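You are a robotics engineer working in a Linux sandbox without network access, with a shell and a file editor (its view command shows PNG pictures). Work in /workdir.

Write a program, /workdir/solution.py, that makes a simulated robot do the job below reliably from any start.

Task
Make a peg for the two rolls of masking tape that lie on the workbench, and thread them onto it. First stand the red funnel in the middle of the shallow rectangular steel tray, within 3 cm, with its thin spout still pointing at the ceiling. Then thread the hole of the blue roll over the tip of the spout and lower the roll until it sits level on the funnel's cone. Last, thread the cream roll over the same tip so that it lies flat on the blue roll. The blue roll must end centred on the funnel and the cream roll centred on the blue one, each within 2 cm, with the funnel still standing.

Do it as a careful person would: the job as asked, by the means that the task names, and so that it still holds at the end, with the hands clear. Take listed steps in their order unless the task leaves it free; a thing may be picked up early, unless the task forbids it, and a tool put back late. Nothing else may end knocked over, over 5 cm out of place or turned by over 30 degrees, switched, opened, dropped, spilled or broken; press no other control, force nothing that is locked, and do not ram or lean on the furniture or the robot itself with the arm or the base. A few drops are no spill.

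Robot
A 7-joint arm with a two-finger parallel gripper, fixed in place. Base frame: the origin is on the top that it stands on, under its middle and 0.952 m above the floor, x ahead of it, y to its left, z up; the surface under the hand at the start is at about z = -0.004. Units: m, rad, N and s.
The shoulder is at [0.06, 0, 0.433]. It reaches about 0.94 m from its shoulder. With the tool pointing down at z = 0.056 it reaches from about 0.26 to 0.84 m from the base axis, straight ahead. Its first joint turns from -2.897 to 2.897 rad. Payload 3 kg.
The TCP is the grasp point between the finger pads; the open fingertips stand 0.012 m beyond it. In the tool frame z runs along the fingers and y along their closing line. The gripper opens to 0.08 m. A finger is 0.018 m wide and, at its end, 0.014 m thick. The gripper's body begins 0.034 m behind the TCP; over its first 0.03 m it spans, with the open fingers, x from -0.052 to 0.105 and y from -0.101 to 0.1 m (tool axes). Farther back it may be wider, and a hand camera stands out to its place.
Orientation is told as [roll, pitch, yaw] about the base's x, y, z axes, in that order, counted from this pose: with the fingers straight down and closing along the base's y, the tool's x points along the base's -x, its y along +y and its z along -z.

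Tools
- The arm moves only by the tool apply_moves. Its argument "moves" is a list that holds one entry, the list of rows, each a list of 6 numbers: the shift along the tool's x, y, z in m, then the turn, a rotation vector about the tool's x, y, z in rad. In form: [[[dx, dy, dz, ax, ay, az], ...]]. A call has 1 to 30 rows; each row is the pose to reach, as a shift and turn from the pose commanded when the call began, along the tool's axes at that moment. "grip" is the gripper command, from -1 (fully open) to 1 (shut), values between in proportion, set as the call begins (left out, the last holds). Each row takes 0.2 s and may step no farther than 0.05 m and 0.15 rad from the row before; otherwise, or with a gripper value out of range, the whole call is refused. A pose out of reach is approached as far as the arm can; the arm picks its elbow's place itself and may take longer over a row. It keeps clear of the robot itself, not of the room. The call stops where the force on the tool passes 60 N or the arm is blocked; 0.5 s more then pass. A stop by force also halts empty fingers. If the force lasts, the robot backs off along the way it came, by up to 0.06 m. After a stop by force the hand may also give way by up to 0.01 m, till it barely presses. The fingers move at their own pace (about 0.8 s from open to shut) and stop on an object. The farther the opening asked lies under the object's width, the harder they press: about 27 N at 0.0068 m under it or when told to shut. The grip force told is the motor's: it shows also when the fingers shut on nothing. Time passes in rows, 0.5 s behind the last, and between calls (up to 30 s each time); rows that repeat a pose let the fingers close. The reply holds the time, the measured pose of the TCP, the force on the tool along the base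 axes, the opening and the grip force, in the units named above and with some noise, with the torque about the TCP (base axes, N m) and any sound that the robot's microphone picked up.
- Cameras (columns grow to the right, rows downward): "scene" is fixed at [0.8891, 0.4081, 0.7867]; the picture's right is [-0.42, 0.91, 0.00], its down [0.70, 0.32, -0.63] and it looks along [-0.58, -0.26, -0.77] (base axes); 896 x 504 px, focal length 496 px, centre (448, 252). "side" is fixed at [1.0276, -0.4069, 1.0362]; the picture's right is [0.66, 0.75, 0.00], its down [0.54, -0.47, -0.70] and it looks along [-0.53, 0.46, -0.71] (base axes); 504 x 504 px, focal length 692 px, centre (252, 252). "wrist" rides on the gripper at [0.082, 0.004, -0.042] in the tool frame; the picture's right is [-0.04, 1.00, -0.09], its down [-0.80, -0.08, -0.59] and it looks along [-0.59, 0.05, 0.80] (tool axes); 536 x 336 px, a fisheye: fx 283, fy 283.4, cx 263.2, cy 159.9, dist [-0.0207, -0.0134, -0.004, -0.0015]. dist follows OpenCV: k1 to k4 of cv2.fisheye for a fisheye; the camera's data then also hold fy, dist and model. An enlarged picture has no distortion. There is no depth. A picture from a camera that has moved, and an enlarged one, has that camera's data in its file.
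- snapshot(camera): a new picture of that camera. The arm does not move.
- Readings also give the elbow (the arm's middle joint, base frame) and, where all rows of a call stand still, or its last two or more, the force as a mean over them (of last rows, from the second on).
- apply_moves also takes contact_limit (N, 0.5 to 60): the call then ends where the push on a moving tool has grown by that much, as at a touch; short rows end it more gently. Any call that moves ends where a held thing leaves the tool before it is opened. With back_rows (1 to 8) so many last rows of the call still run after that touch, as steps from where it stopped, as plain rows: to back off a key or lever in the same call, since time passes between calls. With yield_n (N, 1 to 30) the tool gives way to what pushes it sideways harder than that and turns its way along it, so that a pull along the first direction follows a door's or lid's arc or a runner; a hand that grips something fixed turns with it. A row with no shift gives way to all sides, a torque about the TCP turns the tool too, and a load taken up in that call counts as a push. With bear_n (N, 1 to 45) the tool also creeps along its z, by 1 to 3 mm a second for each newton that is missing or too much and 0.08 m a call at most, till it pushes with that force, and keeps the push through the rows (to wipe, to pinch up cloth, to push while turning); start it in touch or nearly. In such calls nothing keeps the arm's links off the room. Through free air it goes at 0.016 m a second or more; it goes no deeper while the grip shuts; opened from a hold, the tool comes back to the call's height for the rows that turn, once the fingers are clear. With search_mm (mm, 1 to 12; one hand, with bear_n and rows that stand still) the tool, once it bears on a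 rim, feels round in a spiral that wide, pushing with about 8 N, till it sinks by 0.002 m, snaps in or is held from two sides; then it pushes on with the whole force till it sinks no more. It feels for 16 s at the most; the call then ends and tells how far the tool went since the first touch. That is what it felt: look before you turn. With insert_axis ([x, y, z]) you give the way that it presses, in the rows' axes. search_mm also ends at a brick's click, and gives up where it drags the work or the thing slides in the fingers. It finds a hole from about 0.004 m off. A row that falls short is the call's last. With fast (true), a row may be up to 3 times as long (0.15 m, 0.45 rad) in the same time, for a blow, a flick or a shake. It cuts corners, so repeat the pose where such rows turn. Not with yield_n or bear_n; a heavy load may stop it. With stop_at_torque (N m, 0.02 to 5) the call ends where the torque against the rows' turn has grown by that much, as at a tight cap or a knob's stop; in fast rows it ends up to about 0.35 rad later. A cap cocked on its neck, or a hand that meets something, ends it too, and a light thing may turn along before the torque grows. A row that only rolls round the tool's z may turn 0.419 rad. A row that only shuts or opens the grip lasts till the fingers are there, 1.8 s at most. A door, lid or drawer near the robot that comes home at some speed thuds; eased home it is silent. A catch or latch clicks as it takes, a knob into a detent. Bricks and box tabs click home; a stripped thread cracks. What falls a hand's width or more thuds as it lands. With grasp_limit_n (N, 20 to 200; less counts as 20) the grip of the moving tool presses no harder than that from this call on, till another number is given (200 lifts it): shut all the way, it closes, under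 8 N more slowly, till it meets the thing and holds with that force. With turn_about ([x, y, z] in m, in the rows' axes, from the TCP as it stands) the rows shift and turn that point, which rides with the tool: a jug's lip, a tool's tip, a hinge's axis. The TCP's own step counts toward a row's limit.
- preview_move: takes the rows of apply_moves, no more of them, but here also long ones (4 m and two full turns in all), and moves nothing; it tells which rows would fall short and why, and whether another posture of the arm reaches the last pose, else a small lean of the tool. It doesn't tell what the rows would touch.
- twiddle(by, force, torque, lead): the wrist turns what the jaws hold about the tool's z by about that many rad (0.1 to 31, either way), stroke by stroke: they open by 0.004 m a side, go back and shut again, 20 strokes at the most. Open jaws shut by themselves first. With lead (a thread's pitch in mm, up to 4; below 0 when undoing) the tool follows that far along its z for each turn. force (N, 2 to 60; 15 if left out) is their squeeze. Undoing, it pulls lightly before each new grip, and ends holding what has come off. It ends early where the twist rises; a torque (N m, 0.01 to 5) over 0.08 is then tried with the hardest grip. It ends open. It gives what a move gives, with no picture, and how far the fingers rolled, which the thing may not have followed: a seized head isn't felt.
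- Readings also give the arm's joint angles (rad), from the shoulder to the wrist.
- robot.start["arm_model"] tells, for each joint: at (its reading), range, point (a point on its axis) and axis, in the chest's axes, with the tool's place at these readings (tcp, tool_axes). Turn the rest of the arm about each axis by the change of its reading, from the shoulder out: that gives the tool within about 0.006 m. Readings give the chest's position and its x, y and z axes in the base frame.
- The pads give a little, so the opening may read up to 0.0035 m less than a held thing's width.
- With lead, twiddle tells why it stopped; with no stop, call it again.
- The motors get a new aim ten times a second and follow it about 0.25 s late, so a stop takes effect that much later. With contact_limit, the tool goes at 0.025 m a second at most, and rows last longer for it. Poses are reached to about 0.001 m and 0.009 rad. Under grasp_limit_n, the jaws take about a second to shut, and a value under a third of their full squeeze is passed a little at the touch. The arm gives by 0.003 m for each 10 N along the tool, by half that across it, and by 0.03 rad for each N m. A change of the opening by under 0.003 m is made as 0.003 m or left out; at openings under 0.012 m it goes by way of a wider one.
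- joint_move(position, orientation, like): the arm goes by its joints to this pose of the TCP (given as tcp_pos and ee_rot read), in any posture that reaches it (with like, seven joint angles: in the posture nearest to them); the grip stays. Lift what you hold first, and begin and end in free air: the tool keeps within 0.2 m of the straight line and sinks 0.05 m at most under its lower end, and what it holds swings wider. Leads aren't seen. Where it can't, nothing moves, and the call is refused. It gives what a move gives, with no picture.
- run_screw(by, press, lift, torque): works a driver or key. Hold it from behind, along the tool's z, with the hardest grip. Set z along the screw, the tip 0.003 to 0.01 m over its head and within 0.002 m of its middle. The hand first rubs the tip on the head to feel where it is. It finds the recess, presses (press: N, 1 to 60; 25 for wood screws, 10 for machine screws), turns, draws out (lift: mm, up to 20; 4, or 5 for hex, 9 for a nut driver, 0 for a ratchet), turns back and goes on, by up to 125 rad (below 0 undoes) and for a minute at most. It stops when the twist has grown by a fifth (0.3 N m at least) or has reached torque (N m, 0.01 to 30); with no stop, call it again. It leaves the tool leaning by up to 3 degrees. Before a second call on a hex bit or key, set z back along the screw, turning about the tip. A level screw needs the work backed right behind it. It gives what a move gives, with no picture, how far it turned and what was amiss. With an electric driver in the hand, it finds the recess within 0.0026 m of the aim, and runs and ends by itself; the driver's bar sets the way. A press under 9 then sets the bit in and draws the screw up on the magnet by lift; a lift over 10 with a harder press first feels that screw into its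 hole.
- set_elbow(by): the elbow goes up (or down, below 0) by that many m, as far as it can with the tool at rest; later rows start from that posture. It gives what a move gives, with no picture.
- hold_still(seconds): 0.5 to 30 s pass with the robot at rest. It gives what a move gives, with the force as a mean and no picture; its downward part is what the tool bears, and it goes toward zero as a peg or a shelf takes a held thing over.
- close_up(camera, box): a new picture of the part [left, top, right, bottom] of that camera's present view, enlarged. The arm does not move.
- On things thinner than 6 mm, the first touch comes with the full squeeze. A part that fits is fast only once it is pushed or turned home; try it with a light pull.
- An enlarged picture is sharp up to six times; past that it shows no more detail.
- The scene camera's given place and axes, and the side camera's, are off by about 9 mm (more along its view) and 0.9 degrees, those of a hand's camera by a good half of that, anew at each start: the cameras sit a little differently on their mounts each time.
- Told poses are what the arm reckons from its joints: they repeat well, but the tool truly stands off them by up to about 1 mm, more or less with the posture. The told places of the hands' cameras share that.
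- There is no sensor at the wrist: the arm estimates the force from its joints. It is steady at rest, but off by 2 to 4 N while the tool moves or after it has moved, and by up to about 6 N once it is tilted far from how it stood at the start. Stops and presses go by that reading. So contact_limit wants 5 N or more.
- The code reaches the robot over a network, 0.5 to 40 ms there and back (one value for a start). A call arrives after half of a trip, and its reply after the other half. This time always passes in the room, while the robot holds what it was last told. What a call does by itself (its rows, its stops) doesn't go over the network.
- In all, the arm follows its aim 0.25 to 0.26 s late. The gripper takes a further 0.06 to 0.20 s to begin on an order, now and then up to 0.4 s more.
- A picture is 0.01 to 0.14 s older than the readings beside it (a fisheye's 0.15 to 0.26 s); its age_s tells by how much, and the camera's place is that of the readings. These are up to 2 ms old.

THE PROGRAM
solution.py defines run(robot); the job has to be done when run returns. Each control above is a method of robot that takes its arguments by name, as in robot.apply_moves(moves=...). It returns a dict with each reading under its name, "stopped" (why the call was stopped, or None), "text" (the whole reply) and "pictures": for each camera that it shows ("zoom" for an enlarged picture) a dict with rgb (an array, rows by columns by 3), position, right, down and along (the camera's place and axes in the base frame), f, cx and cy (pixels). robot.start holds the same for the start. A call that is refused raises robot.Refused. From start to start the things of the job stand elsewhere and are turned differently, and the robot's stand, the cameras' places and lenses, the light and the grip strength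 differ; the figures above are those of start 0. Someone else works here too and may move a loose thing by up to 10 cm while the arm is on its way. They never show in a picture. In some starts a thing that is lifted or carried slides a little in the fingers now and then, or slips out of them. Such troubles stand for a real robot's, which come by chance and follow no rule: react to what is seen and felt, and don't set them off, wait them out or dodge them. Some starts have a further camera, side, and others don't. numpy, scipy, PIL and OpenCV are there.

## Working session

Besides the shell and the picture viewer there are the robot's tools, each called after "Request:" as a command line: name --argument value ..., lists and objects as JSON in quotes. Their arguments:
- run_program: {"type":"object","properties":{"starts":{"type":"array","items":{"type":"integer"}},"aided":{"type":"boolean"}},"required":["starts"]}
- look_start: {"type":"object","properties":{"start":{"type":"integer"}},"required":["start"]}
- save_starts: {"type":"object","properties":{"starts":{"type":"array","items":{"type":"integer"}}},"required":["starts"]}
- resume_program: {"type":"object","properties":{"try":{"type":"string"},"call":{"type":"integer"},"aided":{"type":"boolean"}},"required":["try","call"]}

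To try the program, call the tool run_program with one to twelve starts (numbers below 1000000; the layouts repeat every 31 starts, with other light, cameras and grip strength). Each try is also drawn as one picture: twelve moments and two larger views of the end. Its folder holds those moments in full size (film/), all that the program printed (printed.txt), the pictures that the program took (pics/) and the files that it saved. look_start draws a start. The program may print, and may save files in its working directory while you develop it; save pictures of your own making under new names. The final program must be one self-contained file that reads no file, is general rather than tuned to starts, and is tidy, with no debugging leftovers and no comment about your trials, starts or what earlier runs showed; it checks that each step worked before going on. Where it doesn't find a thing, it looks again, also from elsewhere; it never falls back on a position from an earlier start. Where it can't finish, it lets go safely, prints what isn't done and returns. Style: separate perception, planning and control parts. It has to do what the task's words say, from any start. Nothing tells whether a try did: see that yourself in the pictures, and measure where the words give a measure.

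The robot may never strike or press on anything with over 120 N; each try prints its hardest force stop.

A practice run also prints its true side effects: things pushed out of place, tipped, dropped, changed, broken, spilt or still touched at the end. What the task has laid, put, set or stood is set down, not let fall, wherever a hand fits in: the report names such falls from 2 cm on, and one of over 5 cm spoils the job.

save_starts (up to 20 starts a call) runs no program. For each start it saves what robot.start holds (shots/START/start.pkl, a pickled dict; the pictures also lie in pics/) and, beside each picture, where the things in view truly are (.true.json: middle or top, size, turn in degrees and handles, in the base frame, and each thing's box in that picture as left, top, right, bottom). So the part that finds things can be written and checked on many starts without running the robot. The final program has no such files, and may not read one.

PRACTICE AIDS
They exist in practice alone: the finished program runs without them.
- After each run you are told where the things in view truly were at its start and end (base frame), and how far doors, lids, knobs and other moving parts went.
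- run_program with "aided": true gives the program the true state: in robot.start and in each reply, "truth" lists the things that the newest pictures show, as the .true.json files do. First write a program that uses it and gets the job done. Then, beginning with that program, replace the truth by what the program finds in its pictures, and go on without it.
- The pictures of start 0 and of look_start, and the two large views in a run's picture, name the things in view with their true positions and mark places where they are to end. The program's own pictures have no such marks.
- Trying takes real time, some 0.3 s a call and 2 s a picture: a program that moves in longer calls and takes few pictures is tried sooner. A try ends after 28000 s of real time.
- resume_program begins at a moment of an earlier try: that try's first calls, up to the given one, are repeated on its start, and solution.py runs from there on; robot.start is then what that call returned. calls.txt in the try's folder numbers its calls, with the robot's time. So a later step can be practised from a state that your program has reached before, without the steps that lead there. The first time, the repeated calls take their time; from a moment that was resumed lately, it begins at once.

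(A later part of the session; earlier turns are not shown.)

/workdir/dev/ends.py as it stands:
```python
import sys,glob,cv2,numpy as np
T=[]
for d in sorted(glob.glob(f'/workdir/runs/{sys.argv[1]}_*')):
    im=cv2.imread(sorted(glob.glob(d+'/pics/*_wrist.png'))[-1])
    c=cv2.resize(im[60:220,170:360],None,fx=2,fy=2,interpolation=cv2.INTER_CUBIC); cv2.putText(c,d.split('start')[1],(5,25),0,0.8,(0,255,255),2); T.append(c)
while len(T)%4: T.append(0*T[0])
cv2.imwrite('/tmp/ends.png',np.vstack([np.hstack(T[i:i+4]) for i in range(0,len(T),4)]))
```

```bash
cd /workdir; sed -n 1,520p solution.py
```

```text
"""Stand the funnel in the steel tray and thread two rolls of tape onto its spout.

The parts, in order: the robot's geometry, perception, planning, control and the job.
Lengths are in metres, angles in radians and places in the base frame.
"""
import itertools
from dataclasses import dataclass

import cv2
import numpy as np
from scipy import ndimage
from scipy.spatial import ConvexHull, KDTree
from scipy.spatial.transform import Rotation

# ======================================================================================
# Geometry
# ======================================================================================

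UP = np.array([0.0, 0.0, 1.0])
TOOL_DOWN = np.diag([-1.0, 1.0, -1.0])
SHOULDER = np.array([0.06, 0.0, 0.433])
LINKS = np.array([SHOULDER, (0, 0, 0), (0, 0, 0.316), (0.0825, 0, 0), (-0.0825, 0, 0.384),
                  (0, 0, 0), (-0.088, 0, 0), (0, 0, 0.207)])
FULL_OPENING = 0.08
FULL_REACH = 0.935
WORK_RADIUS = 1.08
PLATE = (np.array([-0.02, 0.04, 0.087]), np.array([0.171, 0.171, 0.014]))     # middle, half size
COLUMNS = (((0.0, 0.0), 0.11, 0.08),             # middle, radius, top: the foot under the plate,
           ((-0.155, 0.17), 0.045, 2.0),         # the post on it,
           (SHOULDER[:2], 0.07, 0.5))            # and the arm's trunk


def unit(v):
    return v / np.maximum(np.linalg.norm(v, axis=-1, keepdims=True), 1e-12)


def wrap(angle):
    return (angle + np.pi) % (2 * np.pi) - np.pi


def level(angle):
    """Horizontal unit vectors at the given headings."""
    return np.stack([np.cos(angle), np.sin(angle), np.zeros_like(angle)], axis=-1)


def heading_of(v):
    return np.arctan2(v[..., 1], v[..., 0])


def turn(rotvec):
    rotvec = np.asarray(rotvec, float)
    return Rotation.from_rotvec(rotvec.reshape(-1, 3)).as_matrix().reshape(rotvec.shape + (3,))


def turn_between(first, second):
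    """The rotation vector, in base axes, that takes one set of axes to another."""
    matrix = second @ np.swapaxes(first, -1, -2)
    return Rotation.from_matrix(matrix.reshape(-1, 3, 3)).as_rotvec().reshape(matrix.shape[:-1])


def pose_of(position, axes):
    pose = np.eye(4)
    pose[:3, :3], pose[:3, 3] = axes, position
    return pose


def shifted(pose, shift):
    return pose_of(pose[:3, 3] + shift, pose[:3, :3])


def turned(pose, rotvec, about):
    return pose_of(about, turn(rotvec)) @ shifted(pose, -about)


def placed(pose, points):
    """Points given in the frame of a pose (or of many poses), told in the outer frame."""
    return points @ np.swapaxes(pose[..., :3, :3], -1, -2) + pose[..., None, :3, 3]


def tool_axes(heading, lean):
    """The fingers lean toward a heading, with the hand's camera on the upper side."""
    x = level(heading) * np.cos(lean) + UP * np.sin(lean)
    z = level(heading) * np.sin(lean) - UP * np.cos(lean)
    return np.column_stack([x, np.cross(z, x), z])


def tool_pose(reading):
    axes = Rotation.from_euler("xyz", reading["ee_rot"]).as_matrix() @ TOOL_DOWN
    return pose_of(reading["tcp_pos"], axes)


def pose_gap(first, second):
    """Distance and angle between two poses."""
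    return (np.linalg.norm(second[:3, 3] - first[:3, 3]),
            np.linalg.norm(turn_between(first[:3, :3], second[:3, :3])))


def between(first, second, share):
    rotvec = turn_between(first[:3, :3], second[:3, :3])
    return pose_of(first[:3, 3] + share * (second[:3, 3] - first[:3, 3]),
                   turn(share * rotvec) @ first[:3, :3])


def box_distance(points, middle, half):
    outside = np.abs(points - middle) - half
    return np.linalg.norm(np.maximum(outside, 0), axis=-1) + np.minimum(outside.max(axis=-1), 0)


def box_hides(eye, sights, middle, half):
    """Which of the lines of sight from an eye pass through a box."""
    inverse = 1 / (sights + 1e-12)
    mid, spread = (middle - eye) * inverse, half * np.abs(inverse)
    enter, leave = (mid - spread).max(axis=-1), (mid + spread).min(axis=-1)
    return (enter < leave) & (enter < 1) & (leave > 0)


def plate_gap(points):
    """Distance from the robot's plate as seen from above."""
    return box_distance(points[..., :2], PLATE[0][:2], PLATE[1][:2])


def column_distance(points, middle, radius, top):
    aside = np.hypot(points[..., 0] - middle[0], points[..., 1] - middle[1]) - radius
    above = points[..., 2] - top
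    return np.where((aside > 0) & (above > 0), np.hypot(aside, above), np.maximum(aside, above))


def stand_distance(points):
    """Distance from the robot's stand and trunk."""
    return np.minimum.reduce([box_distance(points, *PLATE)]
                             + [column_distance(points, *column) for column in COLUMNS])


def hand_boxes(opening):
    """Fingers and palm as boxes (middle, half size) in the tool frame."""
    boxes = [((0, 0, -0.073), (0.018, 0.102, 0.039))]
    for side in (-1, 1):
        boxes += [((0, side * (opening / 2 + 0.007), 0.003), (0.009, 0.007, 0.009)),
                  ((0, side * (opening / 2 + 0.017), -0.020), (0.0105, 0.009, 0.014))]
    return np.array(boxes)


def arm_frames(joints):
    """The frames of the seven joints and of the tool, for an array of postures."""
    frame = np.broadcast_to(np.eye(4), joints.shape[:-1] + (4, 4))
    frames = []
    for index, link in enumerate(LINKS):
        step = np.broadcast_to(pose_of(link, np.eye(3)), frame.shape).copy()
        if index < 7:
            a, b = (2, 0) if index % 2 else (0, 1)
            cos, sin = np.cos(joints[..., index]), np.sin(joints[..., index])
            step[..., a, a], step[..., a, b], step[..., b, a], step[..., b, b] = cos, -sin, sin, cos
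        frame = frame @ step
        frames.append(frame)
    return np.stack(frames, axis=-3)


def reach_for(joints, poses, limits, steps):
    """Postures moved toward tool poses by least joint motion, and by how much they miss."""
    for step in range(steps + 1):
        frames = arm_frames(joints)
        tool = frames[..., 7, :, :]
        error = np.concatenate([poses[..., :3, 3] - tool[..., :3, 3],
                                turn_between(tool[..., :3, :3], poses[..., :3, :3])], axis=-1)
        if step == steps:
            return joints, np.linalg.norm(error, axis=-1)
        axes = np.where(np.arange(7)[:, None] % 2, frames[..., :7, :3, 1], frames[..., :7, :3, 2])
        levers = tool[..., None, :3, 3] - frames[..., :7, :3, 3]
        columns = np.concatenate([np.cross(axes, levers), axes], axis=-1)
        normal = np.swapaxes(columns, -1, -2) @ columns + 1e-4 * np.eye(6)
        change = (columns @ np.linalg.solve(normal, error[..., None]))[..., 0]
        change /= np.maximum(np.abs(change).max(axis=-1, keepdims=True) / 0.3, 1)
        joints = np.clip(joints + change, *limits.T)


# ======================================================================================
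# Perception: pictures
# ======================================================================================

def redness(rgb):
    return (rgb[..., 0] - rgb[..., 1]) / (rgb[..., 0] + rgb[..., 1] + 25)


def blueness(rgb):
    return (rgb[..., 2] - rgb[..., 0]) / (rgb[..., 2] + rgb[..., 0] + 25)


def lightness(rgb):
    return np.log(np.minimum(rgb[..., 0], rgb[..., 1]) + 12)


def balanced(rgb):
    """A picture without its colour cast, which the brightest greyish parts tell."""
    colours = rgb[::4, ::4].reshape(-1, 3)
    greys = colours[(np.abs(redness(colours)) < 0.18) & (np.abs(blueness(colours)) < 0.27)
                    & (colours.max(axis=1) < 250)]
    if len(greys) < 100:
        return rgb
    white = np.median(greys[greys[:, 1] >= np.percentile(greys[:, 1], 85)], axis=0) + 5
    return rgb * (white.mean() / white)


def blur(image, sigma):
    return cv2.GaussianBlur(image.astype(np.float32), (0, 0), sigma)


def sample(image, pixels):
    """Bilinear samples of an image at an array of (column, row) places."""
    flat = pixels.reshape(-1, 2).astype(np.float32)
    padded = np.resize(flat, (-(-len(flat) // 512), 512, 2))
    values = cv2.remap(image, padded, None, cv2.INTER_LINEAR, borderMode=cv2.BORDER_REPLICATE)
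    values = values.reshape((-1,) + image.shape[2:])[:len(flat)]
    return values.reshape(pixels.shape[:-1] + image.shape[2:])


class View:
    """A picture with its camera.

    A view from the hand also has the tool's pose, the opening, and the mount: the shift and
    turn, in the camera's own axes, by which the camera truly stands off its told place.
    """

    WIDEST = 1.0        # the fisheye's picture goes black beyond this angle

    def __init__(self, picture, tool=None, opening=0.0, mount=None):
        self.rgb = balanced(np.asarray(picture["rgb"], np.float32))
        self.told = pose_of(picture["position"], np.column_stack(
            [picture["right"], picture["down"], picture["along"]]))
        self.focal = np.array([picture["f"], picture.get("fy", picture["f"])])
        self.centre = np.array([picture["cx"], picture["cy"]]) - 0.5
        self.bend = picture["dist"] if picture.get("model") == "fisheye" else None
        self.tool, self.opening = tool, opening
        self.remount(np.zeros(6) if mount is None else mount)

    def remount(self, mount):
        pose = self.told @ pose_of(mount[:3], turn(mount[3:]))
        self.position, self.axes = pose[:3, 3], pose[:3, :3]

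    def _stretch(self, angle):
        square = angle * angle
        return 1 + square * np.polyval(self.bend[::-1], square)

    def project(self, points):
        """The pixels of points, and which of them lie in the picture."""
        local = (points - self.position) @ self.axes
        off = np.maximum(np.hypot(local[..., 0], local[..., 1]), 1e-9)
        angle = np.minimum(np.arctan2(off, local[..., 2]), 1.4)
        radius = np.tan(angle) if self.bend is None else angle * self._stretch(angle)
        pixels = self.centre + self.focal * local[..., :2] * (radius / off)[..., None]
        rows, columns = self.rgb.shape[:2]
        inside = ((angle < self.WIDEST) & (pixels[..., 0] > 1) & (pixels[..., 0] < columns - 2)
                  & (pixels[..., 1] > 1) & (pixels[..., 1] < rows - 2))
        return pixels, inside

    def rays(self, pixels):
        flat = (pixels - self.centre) / self.focal
        radius = np.linalg.norm(flat, axis=-1, keepdims=True)
        angle = np.arctan(radius)
        if self.bend is not None:
            for _ in range(8):
                angle = np.minimum(radius / self._stretch(angle), 1.4)
        return np.concatenate([unit(flat) * np.sin(angle), np.cos(angle)], -1) @ self.axes.T

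    def behind_robot(self, points, margin):
        """Which points the robot's plate, the fingers or the palm hide."""
        sights = points - self.position
        hidden = box_hides(self.position, sights, *PLATE)
        if self.tool is not None:
            eye = (self.position - self.tool[:3, 3]) @ self.tool[:3, :3]
            sights = sights @ self.tool[:3, :3]
            for middle, half in hand_boxes(self.opening):
                hidden |= box_hides(eye, sights, middle, half + margin)
        return hidden

    def colours(self, points, margin=0.006):
        """The colours seen toward points, and for which of them the view is open."""
        pixels, shown = self.project(points)
        shown[shown] = ~self.behind_robot(points[shown], margin)
        return sample(self.rgb, pixels), shown


# ======================================================================================
# Perception: the shapes of the things
# ======================================================================================

BLUE_CUE, RED_CUE, LIGHT_CUE = np.array([(-1, 0, 1), (1, -1, 0), (0.5, 0.5, 0)])
SPOKES = level(np.linspace(0, 2 * np.pi, 72, endpoint=False))


def edge_rows(points, tangents, outward, cue, keep=True):
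    """One row for each point of an edge across which a colour cue drops going outward."""
    columns = np.broadcast_arrays(points, tangents, outward, cue, np.reshape(keep, (-1, 1)))
    return np.stack(columns, axis=1)


def circle_rows(radius, height, outward, cue, keep=True):
    points = radius * SPOKES + height * UP
    return edge_rows(points, np.cross(UP, SPOKES), outward * SPOKES, cue, keep)


class Thing:
    """A rigid thing: its frame lies in the middle of its foot, z along its own upright.

    Each kind tells, in that frame, its edges as seen from an eye and some points of its face;
    also which colours it may have, and its signed distance from points in the base frame.
    """

    NOMINAL = np.zeros(0)
    RIDGE = False       # whether the edges are bright lines rather than steps
    TAB = 0.0           # how far a tab stands out from the rim

    def __init__(self, name, pose, scale=1.0):
        self.name, self.pose, self.size = name, pose, self.NOMINAL * scale

    position = property(lambda self: self.pose[:3, 3])
    axis = property(lambda self: self.pose[:3, 2])
    heading = property(lambda self: heading_of(self.pose[:3, 0]))
    tilt = property(lambda self: np.arccos(np.clip(self.pose[2, 2], -1, 1)))
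    radius = property(lambda self: self.size[0])
    height = property(lambda self: self.size[-1])

    @property
    def centre(self):
        """The middle of the foot, with some regard to the tab."""
        return self.position + self.TAB / 4 * self.pose[:3, 0]

    def at(self, pose):
        """The same thing at another pose."""
        return type(self)(self.name, pose, self.size / self.NOMINAL)

    def local(self, points):
        return (points - self.position) @ self.pose[:3, :3]


class Roll(Thing):
    NOMINAL = np.array([0.0584, 0.0396, 0.026])     # outer radius, hole's radius, height
    CORE = 1.08                                     # card core's outer radius over the hole's

    hole = property(lambda self: self.size[1])
    grip_width = property(lambda self: self.radius - self.hole)

    def edges(self, eye, size):
        radius, hole, height = size
        facing = SPOKES @ eye - radius
        cue = BLUE_CUE if self.name == "blue" else LIGHT_CUE
        rows = [circle_rows(radius, height, 1, cue, facing < 0),
                circle_rows(radius, 0.0, 1, cue, facing > 0),
                circle_rows(hole, height, -1, LIGHT_CUE)]
        if self.name == "blue":
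            rows.append(circle_rows(hole * self.CORE, height, -1, cue))
        return np.concatenate(rows)

    def face(self):
        return (self.radius - 0.42 * self.grip_width) * SPOKES[::3] + self.height * UP

    def has_colour(self, rgb):
        if self.name == "blue":
            return blueness(rgb) > 0.12
        return (np.abs(blueness(rgb) + 0.07) < 0.15) & (redness(rgb) < 0.12) & (rgb[..., 1] > 60)

    def distance(self, points):
        local = self.local(points)
        section = np.stack([np.hypot(local[..., 0], local[..., 1]), local[..., 2]], axis=-1)
        half = np.array([self.grip_width, self.height]) / 2
        return box_distance(section, half + (self.hole, 0), half)


class Funnel(Thing):
    """Mouth down and spout up; its x points to the tab on its rim."""

    NOMINAL = np.array([0.060, 0.130])              # rim's radius, height
    PROFILE = np.array([(1.0, 0.0), (0.999, 0.047), (0.15, 0.576), (0.104, 1.0)])
    TAB = 0.021

    grip_width = property(lambda self: 2 * self.radius_at(0.8 * self.height))

    def radius_at(self, height):
        radii, heights = (self.PROFILE * self.size).T
        return np.interp(height, heights, radii)

    def seat(self, hole):
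        """The height at which a ring rests on the cone."""
        radii, heights = (self.PROFILE * self.size)[::-1].T
        return np.interp(hole, radii, heights)

    def edges(self, eye, size):
        profile = self.PROFILE * size
        rows, facing = [], [np.full(len(SPOKES), eye[2] < 0)]
        for (r0, z0), (r1, z1) in zip(profile, profile[1:]):
            taper = (r0 - r1) / (z1 - z0)
            bound = r0 - taper * (eye[2] - z0)
            facing.append(SPOKES @ eye > bound)
            cosine = bound / max(np.hypot(*eye[:2]), 1e-6)
            for side in (-1, 1) if z0 > 0 else ():
                spoke = level(heading_of(eye) + side * np.arccos(np.clip(cosine, -1, 1)))
                line = np.linspace(r0 * spoke + z0 * UP, r1 * spoke + z1 * UP, 12)
                rows.append(edge_rows(line[1:-1], unit(line[-1] - line[0]),
                                      unit(spoke + taper * UP), RED_CUE, abs(cosine) < 0.97))
        facing.append(np.full(len(SPOKES), eye[2] > size[1]))
        for (radius, height), below, above in zip(profile, facing, facing[1:]):
            rows.append(circle_rows(radius, height, 1, RED_CUE, below != above))
        rows[-1] = rows[-1][::3]
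        return np.concatenate(rows)

    def face(self):
        heights = self.height * np.linspace(0.1, 0.9, 24)[:, None]
        return 0.8 * self.radius_at(heights) * level(2.4 * np.arange(24)) + heights * UP

    def has_colour(self, rgb):
        return redness(rgb) > 0.14

    def distance(self, points):
        local = self.local(points)
        section = np.stack([np.hypot(local[..., 0], local[..., 1]), local[..., 2]], axis=-1)
        corners = np.vstack([(0, 0), self.PROFILE, (0, 1)]) * self.size
        nearest = np.inf
        for start, run in zip(corners, np.diff(corners, axis=0)):
            share = np.clip((section - start) @ run / (run @ run), 0, 1)
            gap = np.linalg.norm(section - start - share[..., None] * run, axis=-1)
            nearest = np.minimum(nearest, gap)
        inside = ((section[..., 0] < self.radius_at(local[..., 2]))
                  & (local[..., 2] > 0) & (local[..., 2] < self.height))
        return np.where(inside, -nearest, nearest)


class Tray(Thing):
    """Its x runs along its length."""

    NOMINAL = np.array([0.103, 0.0715, 0.018])      # the rim's half length, half width, height
    RIDGE = True
    FLOOR = 0.004

    def surrounds(self, point):
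        return bool(np.all(np.abs(self.local(point)[:2]) < self.size[:2]))

    def edges(self, eye, size):
        rows = []
        for outward in level(np.arange(4) * np.pi / 2):
            along = np.cross(UP, outward)
            points = (outward + np.linspace(-0.8, 0.8, 20)[:, None] * along + 0.92 * UP) * size
            rows.append(edge_rows(points, along, outward, LIGHT_CUE))
        return np.concatenate(rows)

    def face(self):
        return (0.8 * SPOKES[::3] + 0.2 * UP) * self.size

    def has_colour(self, rgb):
        return np.ones(rgb.shape[:-1], bool)        # steel mirrors any colour

    def distance(self, points):
        local = self.local(points)
        body = box_distance(local, 0.0, self.size + (0.002, 0.002, 0))
        basin = box_distance(local, (self.FLOOR + self.height) * UP, self.size - (0.002, 0.002, 0))
        return np.maximum(body, -basin)


def levelled(thing, place):
    """The thing's pose when it is put upright at a place with the least turn."""
    swing = unit(np.cross(thing.axis, UP)) * thing.tilt
    return pose_of(place, turn(swing) @ thing.pose[:3, :3])


def off_centre(thing, other):
    return np.linalg.norm((thing.centre - other.position)[:2])


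# ======================================================================================
# Perception: rough search in one picture
# ======================================================================================

class PlanView:
    """A picture redrawn on level planes near the bench, where things have their true size."""

    CELL = 0.004

    def __init__(self, view, bench, middle=SHOULDER, reach=WORK_RADIUS):
        ticks = np.arange(-reach, reach, self.CELL)
        x, y = np.meshgrid(middle[0] + ticks, middle[1] + ticks)
        self.points = np.stack([x, y, np.full_like(x, bench)], axis=-1)
        self.view, self.middle, self._layers = view, np.r_[middle[:2], bench], {}
        self.allowed = ((np.hypot(x - SHOULDER[0], y) < WORK_RADIUS)
                        & (stand_distance(self.points) > -0.02))

    def layer(self, height):
        if height not in self._layers:
            self._layers[height] = self.view.colours(self.points + height * UP)
        return self._layers[height]

    def _around(self, image, radius):
        """For each cell, the image's values at twelve places on a circle round it."""
        steps = np.round(radius / self.CELL * level(np.arange(12) * np.pi / 6)).astype(int)
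        return np.array([np.roll(image, (-dy, -dx), axis=(0, 1)) for dx, dy, _ in steps])

    def _peaks(self, score, least, count=3):
        score = blur(score, 1.0) * self.allowed
        rows, columns = np.nonzero((score == ndimage.maximum_filter(score, 15)) & (score > least))
        best = np.argsort(-score[rows, columns])[:count]
        return [(score[cell], cell) for cell in zip(rows[best], columns[best])]

    def rolls(self, colour, foot=0.0):
        """(score, place) of rings of the colour that lie at a height over the bench."""
        (top, shown), (bottom, _) = self.layer(foot + 0.025), self.layer(foot)
        if colour == "blue":
            upper, lower = (np.clip(blueness(rgb) / 0.3, 0, 1) for rgb in (top, bottom))
        else:
            upper, lower = lightness(top), lightness(bottom)
            shown = shown & (blueness(top) > -0.3) & (blueness(top) < 0.1)
        face = np.maximum(*(self._around(np.where(shown, upper, upper.min()), radius)
                            for radius in (0.046, 0.052)))
        beyond = self._around(np.minimum(upper, lower), 0.071)
        hole = np.median(self._around(np.minimum(upper, lower), 0.02), axis=0)
        contrast = np.clip(np.minimum(face - beyond, face - hole), -0.3, 0.8) / 0.8
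        peaks = self._peaks(contrast.mean(axis=0), 0.35)
        return [(score, self.points[cell] + foot * UP) for score, cell in peaks]

    def funnels(self):
        """(score, place) of red cones that stand mouth down."""
        red = [np.clip(redness(rgb) / 0.1 - 1.2, 0, 1) * shown
               for rgb, shown in map(self.layer, (0.0, 0.055, 0.1))]
        spout = ndimage.maximum_filter(red[2], 3) - self._around(red[2], 0.025).mean(axis=0) / 2
```

```bash
cd /workdir; python3 dev/ends.py 034; ls runs/034_start159; tail -60 runs/034_start159/calls.txt | cut -c1-200 | head -5; ls runs/034_start159/pics | wc -l
```

```text
calls.txt
film
film.png
pics
printed.txt
solution.py
344 403.9 s snapshot
345 407.0 s joint_move
346 408.3 s apply_moves
347 409.3 s hold_still
348 409.3 s snapshot
218
```

View /tmp/ends.png

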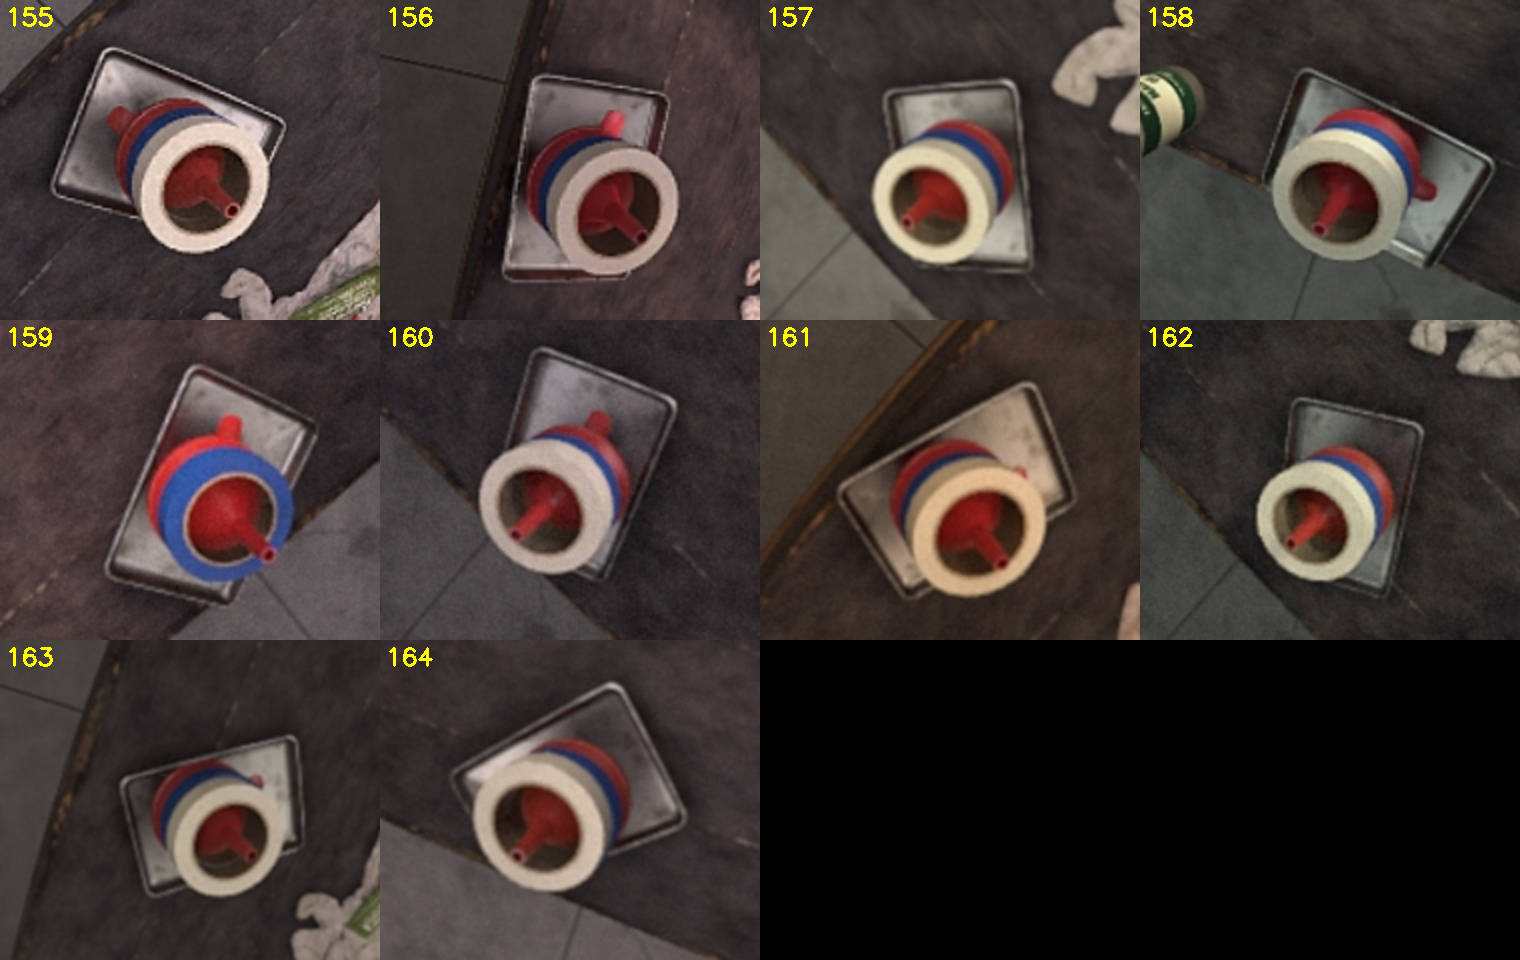

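View /workdir/runs/034_start159/film.png

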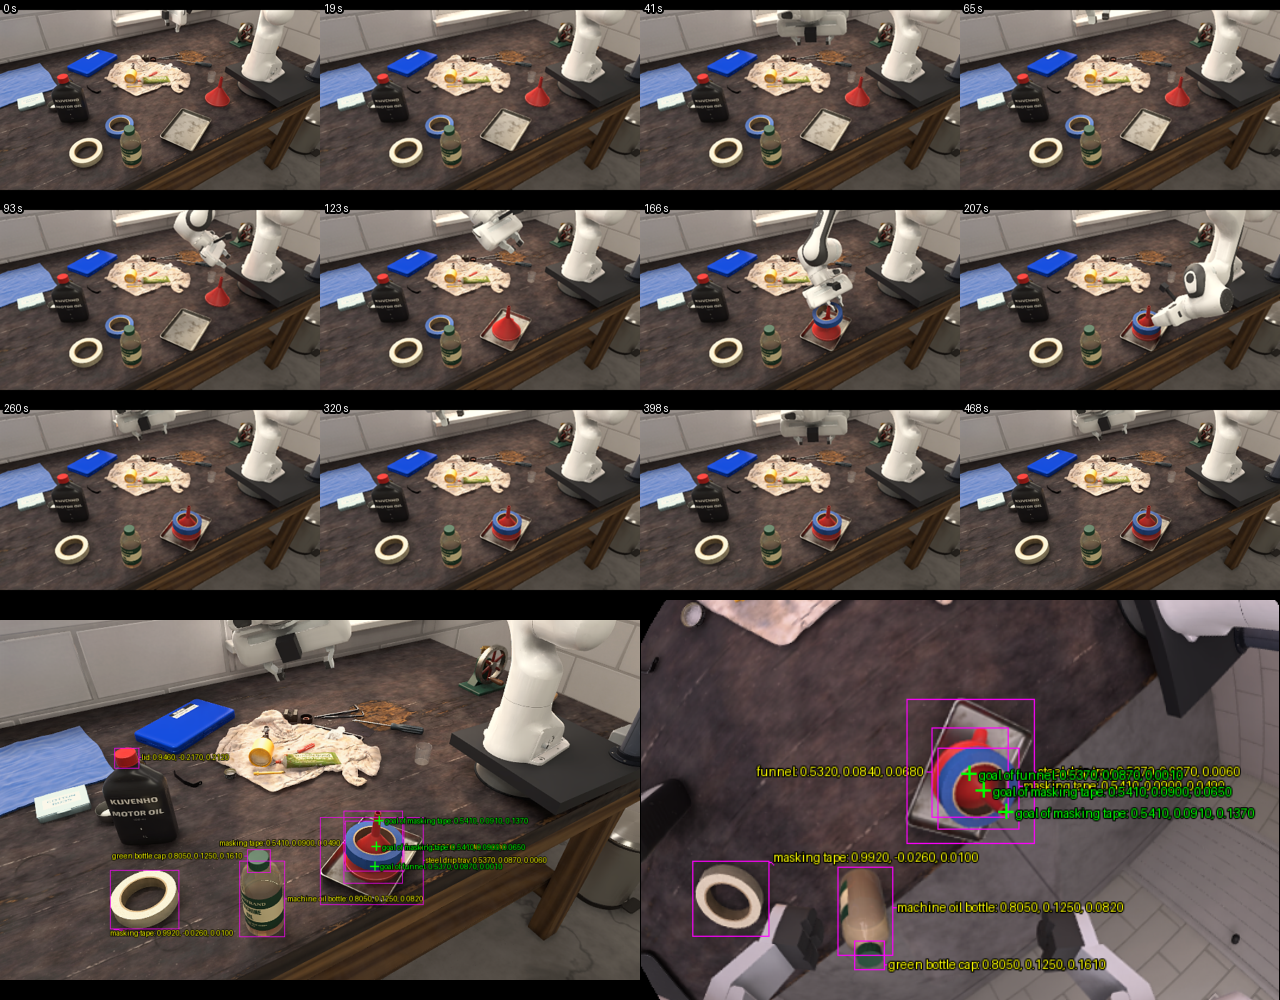

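```bash
cd /workdir && awk '$2>205 && $2<262' runs/034_start159/calls.txt | cut -c1-120; ls runs/034_start159/pics | tr '\n' ' ' | cut -c1-3000
```

```text
168 205.5 s apply_moves
169 207.2 s apply_moves
170 209.8 s apply_moves
171 211.3 s apply_moves
172 213.2 s joint_move
173 214.4 s apply_moves
174 215.4 s hold_still
175 215.4 s snapshot
176 219.2 s joint_move
177 220.4 s apply_moves
178 221.4 s hold_still
179 221.4 s snapshot
180 226.7 s joint_move
181 227.8 s apply_moves
182 230.0 s apply_moves
183 231.0 s hold_still
184 231.0 s snapshot
185 232.4 s apply_moves
186 234.4 s apply_moves
187 235.4 s hold_still
188 235.4 s snapshot
189 238.1 s apply_moves
190 239.3 s apply_moves
191 241.7 s joint_move
192 243.6 s apply_moves
193 244.7 s hold_still
194 244.7 s snapshot
195 248.6 s joint_move
196 249.7 s apply_moves
197 250.8 s hold_still
198 250.8 s snapshot
199 252.7 s joint_move
200 253.8 s apply_moves
201 254.9 s hold_still
202 255.9 s hold_still
203 255.9 s snapshot
204 259.7 s joint_move
205 260.9 s apply_moves
206 261.9 s hold_still
207 261.9 s snapshot
000_scene.json 000_scene.png 000_side.json 000_side.png 000_wrist.json 000_wrist.png 002_scene.json 002_scene.png 003_side.json 003_side.png 007_wrist.json 007_wrist.png 011_wrist.json 011_wrist.png 014_wrist.json 014_wrist.png 019_wrist.json 019_wrist.png 022_wrist.json 022_wrist.png 026_wrist.json 026_wrist.png 031_wrist.json 031_wrist.png 035_wrist.json 035_wrist.png 038_wrist.json 038_wrist.png 043_wrist.json 043_wrist.png 046_wrist.json 046_wrist.png 050_wrist.json 050_wrist.png 054_wrist.json 054_wrist.png 058_wrist.json 058_wrist.png 061_wrist.json 061_wrist.png 066_wrist.json 066_wrist.png 069_wrist.json 069_wrist.png 073_wrist.json 073_wrist.png 077_wrist.json 077_wrist.png 081_wrist.json 081_wrist.png 084_wrist.json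 084_wrist.png 089_wrist.json 089_wrist.png 092_wrist.json 092_wrist.png 096_wrist.json 096_wrist.png 104_wrist.json 104_wrist.png 108_wrist.json 108_wrist.png 114_wrist.json 114_wrist.png 119_wrist.json 119_wrist.png 123_wrist.json 123_wrist.png 135_wrist.json 135_wrist.png 140_wrist.json 140_wrist.png 147_wrist.json 147_wrist.png 152_wrist.json 152_wrist.png 158_wrist.json 158_wrist.png 162_wrist.json 162_wrist.png 167_wrist.json 167_wrist.png 178_wrist.json 178_wrist.png 183_wrist.json 183_wrist.png 188_wrist.json 188_wrist.png 193_wrist.json 193_wrist.png 203_wrist.json 203_wrist.png 208_wrist.json 208_wrist.png 214_wrist.json 214_wrist.png 218_wrist.json 218_wrist.png 225_wrist.json 225_wrist.png 229_wrist.json 229_wrist.png 234_wrist.json 234_wrist.png 239_wrist.json 239_wrist.png 243_wrist.json 243_wrist.png 246_wrist.json 246_wrist.png 249_wrist.json 249_wrist.png 255_wrist.json 255_wrist.png 258_wrist.json 258_wrist.png 261_wrist.json 261_wrist.png 266_wrist.json 266_wrist.png 269_wrist.json 269_wrist.png 272_wrist.json 272_wrist.png 276_wrist.json 276_wrist.png 279_wrist.json 279_wrist.png 283_wrist.json 283_wrist.png 287_wrist.json 287_wrist.png 290_wrist.json 290_wrist.png 293_wrist.json 293_wrist.png 297_wrist.json 297_wrist.png 301_wrist.json 301_wrist.png 304_wrist.json 304_wrist.png 308_wrist.json 308_wrist.png 311_wrist.json 311_wrist.png 314_wrist.json 314_wrist.png 318_wrist.json 318_wrist.png 322_wrist.json 322_wrist.png 325_wrist.json 325_wrist.png 329_wrist.json 329_wrist.png 333_wrist.json 333_wrist.png 338_wrist.json 338_wrist.png 342_wrist.json 342_wrist.png 346_wrist.json 346_wrist.png 349_wrist.json 349_wrist.png 352_wrist.json 352_wrist.png 357_wrist.json 357_wrist.png 360_wrist.json 360_wrist.png 363_wrist.json 363_wrist.png 367_wrist.json 367_wrist.png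 370_wrist.json 370_wrist.png 373_wrist.json 373_wrist.png 378_wrist.json 378_wrist.png 381_wrist.json 381_wrist.png 384_wrist.json 384_wrist.png 388_wrist.json 388_wrist.png 391_wrist.json 391_wrist.png 394_wrist.json 394_wrist.png 399_wrist.json 399_wrist.png 403_wrist.json 403_wrist.png 406_wrist.json 406_wrist.png 410_wrist.json 410_wrist.png 414_wrist.json 414_wrist.png 417_wrist.json 417_wrist.png 422_wrist.json 422_wrist.png 426_wrist.json 42
```

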